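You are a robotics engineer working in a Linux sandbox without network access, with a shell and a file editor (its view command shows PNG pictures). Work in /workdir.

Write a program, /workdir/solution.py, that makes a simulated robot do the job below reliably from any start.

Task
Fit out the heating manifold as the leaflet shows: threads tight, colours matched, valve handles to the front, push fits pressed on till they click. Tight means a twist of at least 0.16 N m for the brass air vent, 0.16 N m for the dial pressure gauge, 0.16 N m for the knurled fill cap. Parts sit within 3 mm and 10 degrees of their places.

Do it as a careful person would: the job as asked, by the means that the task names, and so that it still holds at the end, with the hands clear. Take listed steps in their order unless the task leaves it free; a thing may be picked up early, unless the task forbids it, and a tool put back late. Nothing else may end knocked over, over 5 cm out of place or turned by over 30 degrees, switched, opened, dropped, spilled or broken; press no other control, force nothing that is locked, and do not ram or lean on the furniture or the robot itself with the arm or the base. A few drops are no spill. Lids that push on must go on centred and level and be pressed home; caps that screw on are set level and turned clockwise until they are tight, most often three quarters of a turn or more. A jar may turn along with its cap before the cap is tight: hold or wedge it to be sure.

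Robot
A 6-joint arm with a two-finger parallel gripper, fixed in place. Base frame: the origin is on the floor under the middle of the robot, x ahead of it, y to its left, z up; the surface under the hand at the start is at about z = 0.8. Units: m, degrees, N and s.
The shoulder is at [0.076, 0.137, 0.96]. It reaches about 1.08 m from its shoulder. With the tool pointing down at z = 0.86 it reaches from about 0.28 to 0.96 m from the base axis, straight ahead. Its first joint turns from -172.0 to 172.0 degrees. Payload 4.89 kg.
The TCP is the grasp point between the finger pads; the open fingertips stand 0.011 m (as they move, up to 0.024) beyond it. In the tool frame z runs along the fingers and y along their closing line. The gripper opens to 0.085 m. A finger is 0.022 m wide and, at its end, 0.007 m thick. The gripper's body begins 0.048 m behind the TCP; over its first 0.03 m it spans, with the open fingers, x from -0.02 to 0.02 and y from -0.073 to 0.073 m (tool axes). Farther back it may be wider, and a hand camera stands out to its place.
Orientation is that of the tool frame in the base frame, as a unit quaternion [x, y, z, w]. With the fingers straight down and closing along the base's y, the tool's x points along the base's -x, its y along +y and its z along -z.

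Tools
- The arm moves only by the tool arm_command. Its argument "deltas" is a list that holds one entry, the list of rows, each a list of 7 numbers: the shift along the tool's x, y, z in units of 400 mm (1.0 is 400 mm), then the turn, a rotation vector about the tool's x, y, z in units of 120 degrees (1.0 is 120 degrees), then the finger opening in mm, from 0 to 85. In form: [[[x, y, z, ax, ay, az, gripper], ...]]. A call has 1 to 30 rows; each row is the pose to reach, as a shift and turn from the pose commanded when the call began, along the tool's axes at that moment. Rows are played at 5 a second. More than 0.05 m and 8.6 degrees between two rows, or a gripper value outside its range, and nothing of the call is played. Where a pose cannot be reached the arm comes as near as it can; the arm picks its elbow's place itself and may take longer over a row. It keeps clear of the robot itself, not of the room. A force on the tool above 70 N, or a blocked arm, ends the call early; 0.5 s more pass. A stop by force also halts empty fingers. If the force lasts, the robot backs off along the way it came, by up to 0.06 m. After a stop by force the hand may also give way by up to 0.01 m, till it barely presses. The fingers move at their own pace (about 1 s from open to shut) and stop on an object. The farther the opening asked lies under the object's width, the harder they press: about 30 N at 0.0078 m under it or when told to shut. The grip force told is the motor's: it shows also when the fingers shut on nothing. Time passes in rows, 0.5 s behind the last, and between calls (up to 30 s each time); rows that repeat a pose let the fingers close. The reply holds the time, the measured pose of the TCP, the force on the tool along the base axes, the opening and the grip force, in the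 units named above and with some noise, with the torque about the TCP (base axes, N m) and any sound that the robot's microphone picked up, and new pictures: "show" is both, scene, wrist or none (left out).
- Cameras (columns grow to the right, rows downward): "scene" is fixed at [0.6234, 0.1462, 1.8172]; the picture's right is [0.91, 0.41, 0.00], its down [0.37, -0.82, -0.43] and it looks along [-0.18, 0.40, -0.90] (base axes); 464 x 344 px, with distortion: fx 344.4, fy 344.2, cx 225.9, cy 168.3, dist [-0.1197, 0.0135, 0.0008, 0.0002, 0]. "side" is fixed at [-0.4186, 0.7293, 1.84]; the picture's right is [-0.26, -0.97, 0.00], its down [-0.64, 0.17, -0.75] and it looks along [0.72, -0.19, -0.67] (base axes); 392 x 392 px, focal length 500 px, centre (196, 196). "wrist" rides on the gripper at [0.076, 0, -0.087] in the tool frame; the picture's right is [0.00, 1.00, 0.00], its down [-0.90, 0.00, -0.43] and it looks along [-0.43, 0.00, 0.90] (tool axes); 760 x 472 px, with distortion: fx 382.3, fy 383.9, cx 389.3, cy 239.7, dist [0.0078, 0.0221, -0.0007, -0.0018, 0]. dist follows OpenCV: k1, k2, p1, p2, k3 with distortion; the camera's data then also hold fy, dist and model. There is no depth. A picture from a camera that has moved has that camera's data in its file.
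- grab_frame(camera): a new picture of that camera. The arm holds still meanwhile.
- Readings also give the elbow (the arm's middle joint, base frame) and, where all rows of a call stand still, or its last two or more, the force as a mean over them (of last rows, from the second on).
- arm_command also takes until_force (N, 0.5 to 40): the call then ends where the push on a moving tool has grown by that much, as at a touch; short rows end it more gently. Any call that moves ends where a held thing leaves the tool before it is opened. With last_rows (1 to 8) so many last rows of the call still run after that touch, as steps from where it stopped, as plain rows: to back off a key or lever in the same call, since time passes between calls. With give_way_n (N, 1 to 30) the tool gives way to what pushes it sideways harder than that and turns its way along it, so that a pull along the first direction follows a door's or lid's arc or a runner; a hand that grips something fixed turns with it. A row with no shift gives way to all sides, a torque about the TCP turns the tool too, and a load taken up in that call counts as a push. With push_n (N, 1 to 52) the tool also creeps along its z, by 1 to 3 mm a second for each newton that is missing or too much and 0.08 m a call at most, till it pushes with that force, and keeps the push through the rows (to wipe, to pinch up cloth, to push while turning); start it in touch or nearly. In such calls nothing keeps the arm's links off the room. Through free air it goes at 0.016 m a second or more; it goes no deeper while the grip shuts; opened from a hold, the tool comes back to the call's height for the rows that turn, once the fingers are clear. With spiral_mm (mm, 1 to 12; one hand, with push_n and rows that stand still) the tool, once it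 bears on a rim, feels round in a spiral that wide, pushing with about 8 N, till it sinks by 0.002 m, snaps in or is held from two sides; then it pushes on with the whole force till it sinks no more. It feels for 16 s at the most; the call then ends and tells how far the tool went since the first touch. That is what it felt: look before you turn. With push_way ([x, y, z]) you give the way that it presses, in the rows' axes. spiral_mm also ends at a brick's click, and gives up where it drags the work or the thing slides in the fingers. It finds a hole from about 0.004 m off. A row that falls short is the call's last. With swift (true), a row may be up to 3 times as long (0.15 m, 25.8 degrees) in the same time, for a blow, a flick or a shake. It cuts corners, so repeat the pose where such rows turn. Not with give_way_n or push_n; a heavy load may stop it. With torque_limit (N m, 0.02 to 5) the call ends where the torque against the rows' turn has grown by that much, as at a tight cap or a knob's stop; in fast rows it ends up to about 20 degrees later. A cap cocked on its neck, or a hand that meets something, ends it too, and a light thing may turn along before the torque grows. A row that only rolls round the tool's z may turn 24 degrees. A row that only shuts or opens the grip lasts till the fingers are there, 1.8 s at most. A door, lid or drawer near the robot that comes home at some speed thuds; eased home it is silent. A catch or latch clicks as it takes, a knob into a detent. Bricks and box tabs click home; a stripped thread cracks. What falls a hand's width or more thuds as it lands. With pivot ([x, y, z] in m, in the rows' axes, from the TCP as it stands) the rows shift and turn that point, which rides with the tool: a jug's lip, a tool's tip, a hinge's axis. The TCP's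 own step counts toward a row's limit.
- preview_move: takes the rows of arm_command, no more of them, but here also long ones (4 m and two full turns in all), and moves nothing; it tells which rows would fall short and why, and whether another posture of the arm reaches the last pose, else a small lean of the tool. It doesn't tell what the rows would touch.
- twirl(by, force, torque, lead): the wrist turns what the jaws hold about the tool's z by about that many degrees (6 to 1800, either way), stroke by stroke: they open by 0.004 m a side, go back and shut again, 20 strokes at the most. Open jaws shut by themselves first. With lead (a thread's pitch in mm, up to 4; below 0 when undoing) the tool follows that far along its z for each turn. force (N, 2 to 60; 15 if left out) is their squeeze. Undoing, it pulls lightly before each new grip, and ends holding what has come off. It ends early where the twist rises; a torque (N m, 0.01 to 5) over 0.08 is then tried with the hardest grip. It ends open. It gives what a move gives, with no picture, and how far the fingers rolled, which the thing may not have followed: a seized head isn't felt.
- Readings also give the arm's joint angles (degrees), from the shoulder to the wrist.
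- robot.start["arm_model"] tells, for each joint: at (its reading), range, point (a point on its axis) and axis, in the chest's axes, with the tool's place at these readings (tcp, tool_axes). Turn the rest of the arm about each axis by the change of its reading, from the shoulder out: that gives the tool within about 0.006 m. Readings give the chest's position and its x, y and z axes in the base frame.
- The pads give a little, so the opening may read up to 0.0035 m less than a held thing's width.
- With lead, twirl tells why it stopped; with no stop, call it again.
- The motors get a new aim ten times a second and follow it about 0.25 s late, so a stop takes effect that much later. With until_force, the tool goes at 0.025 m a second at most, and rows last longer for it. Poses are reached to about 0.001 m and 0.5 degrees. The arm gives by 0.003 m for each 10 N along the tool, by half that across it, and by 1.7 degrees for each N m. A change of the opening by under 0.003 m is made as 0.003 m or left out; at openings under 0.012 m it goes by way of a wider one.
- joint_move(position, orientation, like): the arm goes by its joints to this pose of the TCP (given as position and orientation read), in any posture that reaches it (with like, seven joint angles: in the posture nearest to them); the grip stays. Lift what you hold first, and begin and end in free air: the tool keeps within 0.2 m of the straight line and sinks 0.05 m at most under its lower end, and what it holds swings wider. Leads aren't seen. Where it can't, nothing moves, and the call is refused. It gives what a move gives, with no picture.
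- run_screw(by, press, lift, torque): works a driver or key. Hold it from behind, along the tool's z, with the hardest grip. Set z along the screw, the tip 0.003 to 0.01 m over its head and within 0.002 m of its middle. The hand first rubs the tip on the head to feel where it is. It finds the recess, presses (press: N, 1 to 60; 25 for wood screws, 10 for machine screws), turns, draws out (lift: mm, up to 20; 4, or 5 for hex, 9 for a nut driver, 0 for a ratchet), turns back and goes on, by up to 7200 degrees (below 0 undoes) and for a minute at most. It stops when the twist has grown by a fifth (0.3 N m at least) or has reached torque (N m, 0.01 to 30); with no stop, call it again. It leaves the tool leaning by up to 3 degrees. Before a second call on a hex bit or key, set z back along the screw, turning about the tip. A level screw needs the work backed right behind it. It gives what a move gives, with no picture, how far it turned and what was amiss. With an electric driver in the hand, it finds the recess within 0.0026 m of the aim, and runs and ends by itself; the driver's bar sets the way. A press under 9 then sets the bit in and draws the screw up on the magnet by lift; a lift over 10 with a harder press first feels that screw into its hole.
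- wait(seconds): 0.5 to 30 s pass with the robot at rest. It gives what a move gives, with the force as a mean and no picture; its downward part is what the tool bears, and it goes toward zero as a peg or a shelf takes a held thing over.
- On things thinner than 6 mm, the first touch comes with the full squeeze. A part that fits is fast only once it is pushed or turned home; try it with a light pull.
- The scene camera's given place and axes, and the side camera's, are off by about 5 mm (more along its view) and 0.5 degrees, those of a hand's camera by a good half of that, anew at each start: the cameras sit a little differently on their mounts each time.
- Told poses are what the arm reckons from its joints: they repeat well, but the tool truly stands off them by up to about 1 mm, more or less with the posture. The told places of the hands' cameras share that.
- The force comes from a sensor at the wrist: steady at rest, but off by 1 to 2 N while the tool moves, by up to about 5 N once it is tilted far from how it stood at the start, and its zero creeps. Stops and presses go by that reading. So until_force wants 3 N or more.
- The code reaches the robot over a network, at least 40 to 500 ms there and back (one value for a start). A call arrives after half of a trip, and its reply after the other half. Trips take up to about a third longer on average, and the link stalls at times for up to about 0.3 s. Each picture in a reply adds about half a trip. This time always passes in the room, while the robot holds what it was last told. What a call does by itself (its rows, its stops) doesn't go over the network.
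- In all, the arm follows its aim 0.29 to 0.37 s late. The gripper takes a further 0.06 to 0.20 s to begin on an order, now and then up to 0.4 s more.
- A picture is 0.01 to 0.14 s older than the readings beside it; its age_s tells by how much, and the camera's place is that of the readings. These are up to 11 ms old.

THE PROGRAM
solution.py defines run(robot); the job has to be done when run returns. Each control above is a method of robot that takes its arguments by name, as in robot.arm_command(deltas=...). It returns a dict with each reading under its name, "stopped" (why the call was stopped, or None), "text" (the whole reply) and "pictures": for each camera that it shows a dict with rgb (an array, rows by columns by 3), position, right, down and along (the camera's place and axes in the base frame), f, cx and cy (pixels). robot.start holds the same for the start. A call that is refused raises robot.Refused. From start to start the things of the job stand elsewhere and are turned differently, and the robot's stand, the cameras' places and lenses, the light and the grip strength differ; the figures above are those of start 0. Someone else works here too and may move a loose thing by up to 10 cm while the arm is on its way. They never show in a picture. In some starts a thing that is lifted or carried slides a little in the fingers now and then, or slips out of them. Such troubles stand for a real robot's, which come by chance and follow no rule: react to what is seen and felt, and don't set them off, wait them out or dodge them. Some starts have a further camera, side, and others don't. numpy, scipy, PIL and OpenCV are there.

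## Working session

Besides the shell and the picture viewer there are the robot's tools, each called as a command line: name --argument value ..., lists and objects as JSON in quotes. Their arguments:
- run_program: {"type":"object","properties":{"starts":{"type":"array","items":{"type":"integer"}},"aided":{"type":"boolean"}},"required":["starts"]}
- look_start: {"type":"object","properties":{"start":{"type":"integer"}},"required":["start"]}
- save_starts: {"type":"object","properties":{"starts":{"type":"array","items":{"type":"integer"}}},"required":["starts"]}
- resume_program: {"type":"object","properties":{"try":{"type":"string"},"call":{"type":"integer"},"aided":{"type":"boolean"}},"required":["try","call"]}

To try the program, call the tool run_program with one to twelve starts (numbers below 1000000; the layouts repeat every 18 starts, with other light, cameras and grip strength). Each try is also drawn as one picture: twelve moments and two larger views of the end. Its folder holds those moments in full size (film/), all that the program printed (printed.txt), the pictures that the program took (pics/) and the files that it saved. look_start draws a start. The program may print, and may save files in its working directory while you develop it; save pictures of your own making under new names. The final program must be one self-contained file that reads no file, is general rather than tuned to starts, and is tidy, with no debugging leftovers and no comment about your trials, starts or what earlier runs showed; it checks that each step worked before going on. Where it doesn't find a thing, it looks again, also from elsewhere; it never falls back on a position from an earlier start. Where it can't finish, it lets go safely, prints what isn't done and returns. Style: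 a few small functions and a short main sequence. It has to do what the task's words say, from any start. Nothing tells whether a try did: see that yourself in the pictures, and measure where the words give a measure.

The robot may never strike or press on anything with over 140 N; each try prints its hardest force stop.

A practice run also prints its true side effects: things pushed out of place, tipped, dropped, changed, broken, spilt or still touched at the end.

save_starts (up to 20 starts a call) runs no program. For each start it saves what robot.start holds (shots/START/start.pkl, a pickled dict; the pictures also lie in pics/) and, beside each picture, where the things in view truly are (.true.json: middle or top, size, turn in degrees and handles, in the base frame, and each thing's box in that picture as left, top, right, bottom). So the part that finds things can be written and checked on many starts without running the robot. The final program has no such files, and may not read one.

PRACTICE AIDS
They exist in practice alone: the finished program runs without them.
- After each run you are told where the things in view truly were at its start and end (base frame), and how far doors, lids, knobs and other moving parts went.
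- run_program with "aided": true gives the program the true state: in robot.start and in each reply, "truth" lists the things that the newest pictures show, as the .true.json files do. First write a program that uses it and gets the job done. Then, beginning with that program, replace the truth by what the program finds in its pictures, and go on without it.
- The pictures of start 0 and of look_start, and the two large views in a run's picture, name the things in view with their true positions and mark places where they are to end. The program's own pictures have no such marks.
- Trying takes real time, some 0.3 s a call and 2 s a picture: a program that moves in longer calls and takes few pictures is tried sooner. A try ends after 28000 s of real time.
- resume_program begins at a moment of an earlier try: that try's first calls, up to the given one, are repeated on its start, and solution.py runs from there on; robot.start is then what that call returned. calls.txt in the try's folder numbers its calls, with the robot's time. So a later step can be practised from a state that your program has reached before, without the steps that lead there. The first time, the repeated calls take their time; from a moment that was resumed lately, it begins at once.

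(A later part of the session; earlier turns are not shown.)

View /workdir/v/a.png

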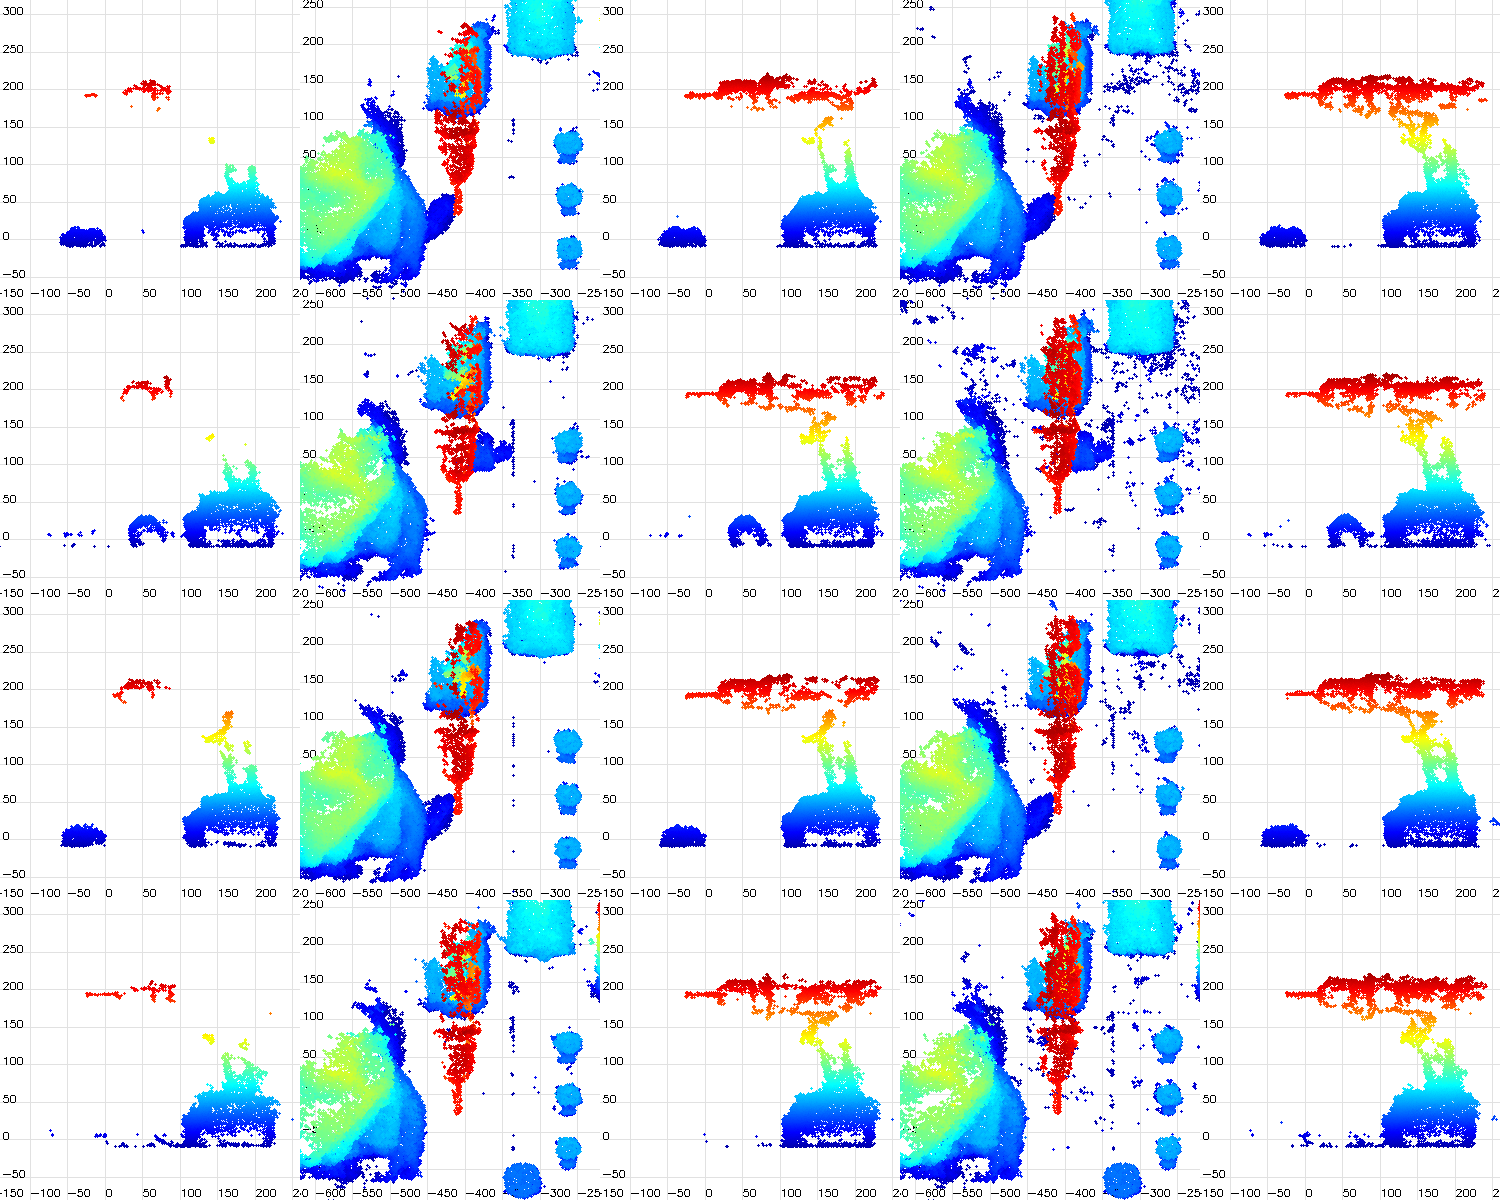

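```bash
cd /workdir; ls dev dev/src; wc dev/src/*
```

```text
dev:
b1.log
ba.py
ba8.npy
base.py
base2.py
bench1.py
bench2.py
bench3.py
build.sh
cands.pkl
close.pkl
collect.py
collect2.py
crop.py
data.py
dbg.py
dv.py
f1.txt
f2.txt
inst.pkl
inst.py
inst.txt
lib.py
lib_snapshot.py
mat.pkl
mos.py
prof.py
prof2.py
prof3.py
rec.py
src
src_v1
src_v2
stat.py
t1.py
t10.py
t11.py
t12.py
t13.py
t14.py
t15.py
t16.py
t17.py
t18.py
t19.py
t2.py
t20.py
t21.py
t3.py
t4.py
t5.py
t6.py
t7.py
t8.py
t9.py
t_cal.py
t_cloud.py
t_dbg.py
t_find.py
t_fix.py
t_kin.py
t_mat.py
t_plan.py
t_show.py
t_spot.py
t_tone.py
tones.pkl
valves.pkl
valves.py
x.py

dev/src:
00_head.py
10_arm.py
20_view.py
30_manifold.py
40_parts.py
45_find.py
50_cloud.py
60_motion.py
70_plan.py
80_job.py
  104   354  2697 dev/src/00_head.py
   60   498  3427 dev/src/10_arm.py
  135  1036  8002 dev/src/20_view.py
   88   598  4578 dev/src/30_manifold.py
  124   916  7145 dev/src/40_parts.py
  150  1072  8303 dev/src/45_find.py
   62   446  3672 dev/src/50_cloud.py
  142   790  7135 dev/src/60_motion.py
   67   534  3806 dev/src/70_plan.py
  468  2883 22896 dev/src/80_job.py
 1400  9127 71661 total
```

```bash
cd /workdir/dev/src; cat 00_head* 10_arm* 20_view* 30_manifold*
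```

```text
"""Fit out a heating manifold: screw in vent, gauge and fill cap, then press on valves, tails and caps.

Poses are 4 x 4 matrices in the base frame, often stacked. The manifold's frame lies on its base plate, x along the
ports and y away from the labels. A part's frame lies in the middle of its foot, z along its axis.
"""
from dataclasses import dataclass
from functools import cached_property

import cv2
import numpy as np
from scipy.optimize import least_squares
from scipy.spatial import cKDTree
from scipy.spatial.transform import Rotation

MM = 0.001
X, Y, Z = np.eye(3)


class Trouble(Exception):
    """A step did not work out."""


# ---------------------------------------------------------------- geometry

def norm(v):
    return np.linalg.norm(v, axis=-1)


def unit(v):
    return v / np.maximum(norm(v), 1e-12)[..., None]


def dot(a, b):
    return (a * b).sum(-1)


def wrapped(degrees):
    return (degrees + 180) % 360 - 180


def angle(a, b):
    return np.degrees(np.arccos(np.clip(dot(unit(a), unit(b)), -1, 1)))


def frame(origin, x=X, z=Z):
    """The pose at origin with this z axis and its x axis as near to x as can be."""
    origin, x, z = np.broadcast_arrays(origin, x, unit(z))
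    y = unit(np.cross(z, x))
    pose = np.zeros(origin.shape[:-1] + (4, 4))
    pose[..., :3, :] = np.stack([np.cross(y, z), y, z, origin], -1)
    pose[..., 3, 3] = 1
    return pose


def shift(vector):
    return frame(np.asarray(vector, float))


def turn(axis, degrees):
    return step(np.concatenate(np.broadcast_arrays(0 * X, np.radians(degrees)[..., None] * axis), -1))


def step(six):
    """The pose for a shift and a rotation vector."""
    pose = shift(six[..., :3])
    pose[..., :3, :3] = Rotation.from_rotvec(six[..., 3:].reshape(-1, 3)).as_matrix().reshape(six.shape[:-1] + (3, 3))
    return pose


def step_between(a, b):
    between = np.linalg.inv(a) @ b
    return np.r_[between[:3, 3], Rotation.from_matrix(between[:3, :3]).as_rotvec()]


def place(pose, points):
    return points @ np.swapaxes(pose[..., :3, :3], -1, -2) + pose[..., None, :3, 3]


def local(pose, points):
    return (points - pose[..., None, :3, 3]) @ pose[..., :3, :3]


def origin(pose):
    return pose[..., :3, 3]


def axis(pose, index=2):
    return pose[..., :3, index]


def heading(pose):
    return np.degrees(np.arctan2(pose[..., 1, 0], pose[..., 0, 0]))


def grid(*ranges):
    return np.stack(np.meshgrid(*ranges, indexing="ij"), -1).reshape(-1, len(ranges)).astype(float)


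def around(count):
    """Unit vectors all round the z axis."""
    return axis(turn(Z, np.arange(count) * 360 / count), 0)


DOWN = frame(0 * X, Y * -1, -Z)  # fingers down, camera on the front side


# ---------------------------------------------------------------- the arm's shape

UPPER_ARM, FOREARM, SIDE_STEP, WRIST, HAND = 0.425, 0.392, 0.134, 0.100, 0.242
JOINT_LIMITS = np.array([[-165, -90, 14, -60, 22, -168], [165, 105, 150, 250, 158, 168]])


def joints_for(base, tool):
    """The joint angles for tool poses, elbow up; NaN where a pose is out of comfortable reach."""
    wrist = origin(tool) - HAND * axis(tool) - base
    with np.errstate(invalid="ignore"):
        pan = np.arctan2(wrist[..., 1], wrist[..., 0]) - np.arcsin(SIDE_STEP / norm(wrist[..., :2]))
        ahead = np.stack([np.cos(pan), np.sin(pan), 0 * pan], -1)
        side = np.cross(Z, ahead)
        link = unit(np.cross(axis(tool), side))
        out, up = dot(wrist - WRIST * link, ahead), (wrist - WRIST * link)[..., 2]
        elbow = np.arccos((out ** 2 + up ** 2 - UPPER_ARM ** 2 - FOREARM ** 2) / (2 * UPPER_ARM * FOREARM))
        lift = np.arctan2(out, up) - np.arctan2(FOREARM * np.sin(elbow), UPPER_ARM + FOREARM * np.cos(elbow))
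        pitch = lift + elbow + np.arctan2(link[..., 2], dot(link, ahead))
        swing = np.arccos(np.clip(dot(axis(tool), side), -1, 1))
        roll = np.arctan2(dot(link, axis(tool, 1)), -dot(link, axis(tool, 0)))
    joints = np.degrees(np.stack([pan, lift, elbow, pitch, swing, roll], -1))
    within = ((joints >= JOINT_LIMITS[0]) & (joints <= JOINT_LIMITS[1])).all(-1)
    return np.where(within[..., None], joints, np.nan)


def links_at(base, joints):
    """The poses of the elbow, the two wrist joints and the tool."""
    pan, lift, elbow, pitch, swing, roll = np.moveaxis(joints, -1, 0)
    at_elbow = shift(base) @ turn(Z, pan) @ turn(Y, lift) @ shift(UPPER_ARM * Z) @ turn(Y, elbow)
    at_pitch = at_elbow @ shift(FOREARM * Z) @ turn(Y, -pitch)
    at_swing = at_pitch @ shift(WRIST * X + SIDE_STEP * Y) @ turn(X, 90 - swing)
    return at_elbow, at_pitch, at_swing, at_swing @ turn(Y, 180) @ shift(HAND * Z) @ turn(Z, roll)


def tip_length(opening):
    """How far the fingertips stand beyond the TCP."""
    return np.sqrt(0.0572 ** 2 - (opening / 2 - 0.0049) ** 2) - 0.0325


def hand_balls(opening):
    """Balls (x, y, z, radius) in the tool frame that fill fingers, gripper and camera."""
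    finger = [(x, 3.7, -z, 4.2) for x in (-7.5, 0, 7.5) for z in (3.7, 10, 17, 24, 31)]
    finger += [(x, y, -z, 7.5) for x in (-7, 7) for y, z in ((8, 34), (16, 43), (26, 51), (8, 47))]
    finger = np.array(finger) * MM + [0, opening / 2, tip_length(opening), 0]
    knuckle = np.array([(x, y + k * opening / MM, z, 13) for x in (-7, 7)
                        for y, k, z in ((30, 0.36, -45), (42, 0.22, -60), (45, 0.12, -78), (12, 0.3, -55))]) * MM
    body = [(0, 0, z, 41) for z in (-100, -125, -150, -180, -210)]
    camera = [(50, 0, -125, 22), (80, 0, -108, 30)]
    half = np.vstack([finger, knuckle])
    return np.vstack([half, half * [1, -1, 1, 1], np.array(body + camera) * MM])


def arm_balls(base, joints, balls):
    """The centres and radii of the given balls on the tool and of balls along wrist and forearm."""
    at_elbow, at_pitch, at_swing, tool = links_at(base, joints)
    centres = [place(tool, balls[:, :3]), place(at_elbow, np.outer([0.1, 0.17, 0.24, 0.31], Z)),
               place(at_pitch, np.outer([-0.02, 0.04, 0.09, 0.134], Y)), place(at_swing, np.outer([-0.05, 0], X))]
    return np.concatenate(centres, -2), np.r_[balls[:, 3], np.full(10, 0.058)]


# ---------------------------------------------------------------- pictures

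CONTRAST = np.float32([1, 2, 1.5])  # how much a step in each of the three tones counts
MOUNT_SPREAD = np.repeat([3 * MM, 0.006], 3)
COLOURS = ("red", "blue", "yellow")
MATERIALS = {  # how common; mean and spread of the tones, counted from the kit board's; how redness goes with warmth
    "board": (3, (0, 0, 0), (0.22, 0.017, 0.06), 0.46),
    "table": (3, (0.16, -0.08, -0.185), (0.18, 0.011, 0.027), 0.68),
    "brass": (1, (-0.63, 0.14, 0.7), (0.3, 0.035, 0.19), 0.29),
    "copper": (1, (-0.83, 0.46, 0.41), (0.21, 0.07, 0.2), 0.5),
    "steel": (1, (-0.35, -0.095, -0.21), (0.32, 0.04, 0.12), 0.54),
    "white": (1, (0.27, -0.13, -0.217), (0.24, 0.013, 0.036), 0.65),
    "black": (1, (-1.15, -0.09, -0.2), (0.35, 0.033, 0.1), 0.51),
    "red": (1, (-0.98, 0.8, 0), (0.24, 0.14, 0.085), 0.17),
    "blue": (1, (-0.82, -0.41, -0.7), (0.2, 0.05, 0.11), 1.0),
    "yellow": (1, (-0.62, 0.085, 1.0), (0.28, 0.034, 0.35), 0.05),
    "any": (3, (-0.5, 0.05, 0), (0.8, 0.25, 0.5), 0.4)}


class View:
    """A picture with its camera. mount corrects the told camera pose; the hand's balls mark what the hand hides."""

    def __init__(self, picture, mount=np.eye(4), balance=0.0, tool=None, opening=0.0):
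        self.told = frame(np.array(picture["position"]), np.array(picture["right"]), np.array(picture["along"]))
        self.focal = np.array([picture["f"], picture.get("fy", picture["f"])])
        self.centre = np.array([picture["cx"], picture["cy"]])
        self.lens = picture.get("dist", np.zeros(5))
        self.camera, self.tool, self.opening = self.told @ mount, tool, opening
        self.rgb = picture["rgb"]
        self.tones = tones(self.rgb, 0.7) - np.float32(balance)
        self.free = np.zeros(self.rgb.shape[:2], np.uint8)
        self.free[3:-3, 3:-3] = 1
        if tool is not None:
            balls = hand_balls(opening)
            centres = place(tool, balls[:, :3])
            for pixel, depth, radius in zip(self.project(centres), local(self.camera, centres)[:, 2], balls[:, 3]):
                if depth > 0.04:
                    cv2.circle(self.free, np.int32(pixel).tolist(), int(self.focal[0] * radius / depth), 0, -1)

    @cached_property
    def likeness(self):
        """For each material and pixel: by how much the pixel's tones speak for that material, as 40 times a logarithm."""
        odds, shares = [], np.float32([material[0] for material in MATERIALS.values()])
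        for _, mean, spread, slope in MATERIALS.values():
            off = (self.tones - np.float32(mean)) @ np.float32([[1, 0, 0], [0, 1, 0], [0, -slope, 1]] / np.array(spread))
            odds.append((1 + off ** 2 @ np.full(3, 0.1, np.float32)) ** -6.5 / float(np.prod(spread)))
        odds[-1] = np.tensordot(shares / shares.sum(), odds, 1)
        likeness = np.int8(np.log(np.clip(odds / odds[-1], 0.14, 20)) * 40)
        for index, name in enumerate(MATERIALS):
            if name in COLOURS:
                likeness[index] = cv2.dilate(np.int16(likeness[index]), np.ones((3, 3)))
            if name == "steel":
                likeness[index] = np.maximum(likeness[index], -25)
        return likeness

    def evidence(self, pixels, materials):
        """The likeness at the pixels to the materials with these numbers, and whether the pixels show the room."""
        column, row = np.moveaxis(np.int32(pixels + 0.5).clip(0, np.subtract(self.free.shape[::-1], 1)), -1, 0)
        return self.likeness[materials, row, column] / np.float32(40), self.free[row, column]

    def project(self, points):
        return self.pixels((points - origin(self.camera)) @ self.camera[:3, :3])

    def pixels(self, seen):
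        """Where points in the camera's frame show in the picture."""
        x, y = np.moveaxis(np.clip(seen[..., :2] / np.maximum(seen[..., 2:], 1e-6), -1.5, 1.5), -1, 0)
        k1, k2, p1, p2, k3 = self.lens
        r = x * x + y * y
        gain = 1 + r * (k1 + r * (k2 + r * k3)) + 2 * p1 * y + 2 * p2 * x
        return np.stack([x * gain + p2 * r, y * gain + p1 * r], -1) * self.focal + self.centre


def sample(image, pixels):
    """The image's values at pixel positions of any shape; zero outside."""
    flat = np.float32(pixels).reshape(-1, 2)
    rows = np.pad(flat, ((0, 1024 - len(flat) % 1024), (0, 0))).reshape(-1, 1024, 2)
    values = cv2.remap(image, rows, None, cv2.INTER_LINEAR)
    return values.reshape(-1, *image.shape[2:])[:len(flat)].reshape(pixels.shape[:-1] + image.shape[2:])


def tones(rgb, blur):
    """Brightness, redness and warmth on a logarithmic scale, so that shade changes only the first."""
    r, g, b = np.moveaxis(np.log(cv2.GaussianBlur(np.float32(rgb), (0, 0), blur) + 8), -1, 0)
    return np.stack([(r + g + b) / 3, r - g, g - b], -1)


def edges_near(view, points, tangents, reach):
    """For points of an outline: the edge pixels next to them, the outline's normals there and the edges' strength."""
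    pixels = view.project(points)
    along = unit(view.project(points + tangents * 1e-4) - pixels)
    across, offsets = along[:, ::-1] * [1, -1], np.arange(-reach - 0.8, reach + 0.81, 0.2)
    line = pixels[:, None] + across[:, None] * offsets[:, None]
    profile = sum(sample(view.tones, line + k * along[:, None]) for k in (-1, 0, 1)) / 3
    strength, offsets = norm((profile[:, 8:] - profile[:, :-8]) * CONTRAST), offsets[4:-4]
    peaks = (strength >= np.roll(strength, 1, 1)) & (strength >= np.roll(strength, -1, 1))
    peaks[:, [0, -1]] = False
    best = np.argmax(peaks * np.sqrt(strength) * np.exp(-(offsets / reach) ** 2), 1)
    edges = pixels + across * offsets[best, None]
    askew = norm((sample(view.tones, edges + 0.8 * along) - sample(view.tones, edges - 0.8 * along)) * CONTRAST)
    return edges, across, ((peaks * strength)[np.arange(len(best)), best] - 1.5 * askew) * sample(view.free, pixels)


def fit(views, outline, pose, pivot, spread, reaches, mount=None):
    """Moves a model until its outline lies on the edges in the views; with mount, corrects the camera's mount too.

    spread says how far the model may shift along and turn about the axes of pivot (m, radians). Returns the pose,
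    the mount and the share of the outline that lies on edges.
    """
    start, held = np.eye(4) if mount is None else mount, np.linalg.inv(pivot) @ pose
    spread = np.r_[spread, np.zeros(6) if mount is None else MOUNT_SPREAD] + 1e-9
    change, nudges = np.zeros(12), np.vstack([np.zeros(12), 1e-5 * np.eye(12)])
    for reach in reaches:
        trials = change + nudges
        poses, remounts = pivot @ step(trials[:, :6]) @ held, step(-change[6:]) @ step(trials[:, 6:])
        slopes, misses, weights, shown = [], [], [], 0
        for view in views:
            if mount is not None:
                view.camera = view.told @ start @ step(change[6:])
            points, tangents = outline(local(poses[0], origin(view.camera)[None])[0])
            shown += sample(view.free, view.project(place(poses[0], points))).sum()
            edge, across, strength = edges_near(view, place(poses[0], points), tangents @ poses[0, :3, :3].T, reach)
            miss = dot(view.pixels(local(view.camera @ remounts, place(poses, points))) - edge, across)
            slopes.append((miss[1:] - miss[0]).T / 1e-5 * spread)
            misses.append(miss[0])
            weights.append(np.clip((strength - 0.01) / 0.08, 0, 1))
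        slopes, misses, weights = map(np.concatenate, (slopes, misses, weights))
        move = np.zeros(12)
        for _ in range(4):
            trust = weights / (1 + ((misses + slopes @ move) / max(0.5, reach / 4)) ** 2) ** 2 / max(1, reach / 2) ** 2
            move = -np.linalg.solve(slopes.T * trust @ slopes + np.eye(12), slopes.T * trust @ misses + change / spread)
        change = change + move * spread
    support = (weights * (abs(misses + slopes @ move) < 0.8)).sum() / max(shown, 20)
    return pivot @ step(change[:6]) @ held, start @ step(change[6:]), support


# ---------------------------------------------------------------- the manifold

TABLE, BOARD = -15.5 * MM, -6.5 * MM  # heights in the manifold's frame
PORTS = (np.arange(6) - 2.5) * 58 * MM
LABEL_Y, LABEL_HALF = -36 * MM, np.array([20, 9]) * MM
LABEL_COLOURS = [(125, 118, 108)] + [(135, 55, 50), (60, 80, 115), (120, 90, 20)] + [(125, 118, 108)] * 2
PLATE_COLOUR = (45, 43, 42)
BOSS, STUB = np.array([(62.9, 12), (62.9, 6.8)]) * MM, np.array([(76, 7.5), (56.9, 12.3)]) * MM  # (height, radius)
RIMS = [BOSS, STUB, STUB, STUB, BOSS, np.array([(67.5, 5.8)]) * MM]


def label_strip(pixel):
    """The row of labels as it looks from above."""
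    x, y = np.meshgrid(np.arange(-0.174, 0.1741, pixel), np.arange(-0.012, 0.0121, pixel))
    strip = np.full(x.shape + (3,), PLATE_COLOUR, np.float32)
    for port, colour in zip(PORTS, LABEL_COLOURS):
        strip[(abs(x - port) < LABEL_HALF[0]) & (abs(y) < LABEL_HALF[1])] = colour
    return tones(strip, 0.7)


def match_labels(view, middle, reach, yaws, pixel):
    """The best match of the label strip within reach of middle: its score and the manifold's pose."""
    strip, steps = label_strip(pixel) * CONTRAST, np.arange(-reach - 0.18, reach + 0.18, pixel)
    picture = tones(view.rgb, 1.1) * CONTRAST
    flat = np.stack(np.broadcast_arrays(steps, steps[abs(steps) < reach + 0.02, None], 0), -1)
    best = (-1, None)
    for yaw in yaws:
        plane = shift(middle) @ turn(Z, yaw)
        scores = cv2.matchTemplate(sample(picture, view.project(place(plane, flat))), strip, cv2.TM_CCOEFF_NORMED)
        _, score, _, (column, row) = cv2.minMaxLoc(scores)
        if score > best[0]:
            found = flat[row + len(strip) // 2, column + strip.shape[1] // 2]
            best = (score, plane @ shift(found - LABEL_Y * Y))
    return best


def spot_manifold(view, height):
    """Searches a whole picture for the manifold: the score and its pose."""
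    eye, along = origin(view.camera), axis(view.camera)
    middle = eye + along * (height - eye[2]) / min(along[2], -0.3)
    score, pose = match_labels(view, middle, 0.5, np.arange(0, 360, 4.0), 4 * MM)
    return match_labels(view, origin(pose @ shift(LABEL_Y * Y)), 0.02, heading(pose) + np.arange(-4, 4.1, 0.5), 2 * MM)


def manifold_outline(eye):
    """Points and tangents on the labels' borders and on the rims of the ports."""
    x, y = np.linspace(-0.85, 0.85, 8), np.linspace(-0.7, 0.7, 4)
    border = np.vstack([grid(x, [-1, 1], [0]), grid([-1, 1], y, [0])]) * [*LABEL_HALF, 0] + LABEL_Y * Y
    sides = np.repeat([X, Y], [16, 8], 0)
    points, tangents = [], []
    for port, rims in zip(PORTS, RIMS):
        hidden = border[:, 1] + (eye[1] - border[:, 1]) * 0.05 / eye[2] > -0.017
        points.append(border[~hidden] + port * X)
        tangents.append(sides[~hidden])
        for height, radius in rims:
            points.append(around(20) * radius + [port, 0, height])
            tangents.append(np.cross(Z, around(20)))
    return np.vstack(points), np.vstack(tangents)


def calibrate(views, rough):
    """The manifold's pose and the correction of the hand camera's mount, from views at different angles."""
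    ends, spread = grid(PORTS[[0, 5]], [LABEL_Y], [0]), np.array([0.02, 0.02, 0.01, 1e-9, 1e-9, 0.05])
    matches = [match_labels(view, origin(rough @ shift(LABEL_Y * Y)), 0.035, heading(rough) + np.arange(-2, 2.1, 0.5),
                            1.5 * MM) for view in views]
    seen = [(view, view.project(place(pose, ends))) for view, (score, pose) in zip(views, matches) if score > 0.62]
    if len(seen) < 4:
        raise Trouble("the manifold's labels were not seen well enough")

    def misses(change):
        points, mount = place(rough @ step(change[:6] * spread), ends), step(change[6:] * MOUNT_SPREAD)
        return np.r_[np.ravel([view.pixels(local(view.told @ mount, points)) - at for view, at in seen]), change]

    change = least_squares(misses, np.zeros(12), loss="soft_l1").x
    pose = rough @ step(change[:6] * spread)
    return fit(views, manifold_outline, pose, pose, spread, [4, 3, 3, 2, 2], step(change[6:] * MOUNT_SPREAD))[:2]


def manifold_skin():
    """Points on the manifold's body, ports and base plate."""
    along = np.arange(-0.178, 0.18, 0.004)
    points = [grid(along, np.linspace(-0.016, 0.016, 9), [0.0525]), grid(along, [-0.016, 0.016], [0.025, 0.035, 0.045]),
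              grid(along, np.linspace(-0.05, 0.05, 21), [0])]
    for port, rims in zip(PORTS, RIMS):
        points += [around(16) * radius + [port, 0, height] for height, radius in rims]
    return np.vstack(points)
```

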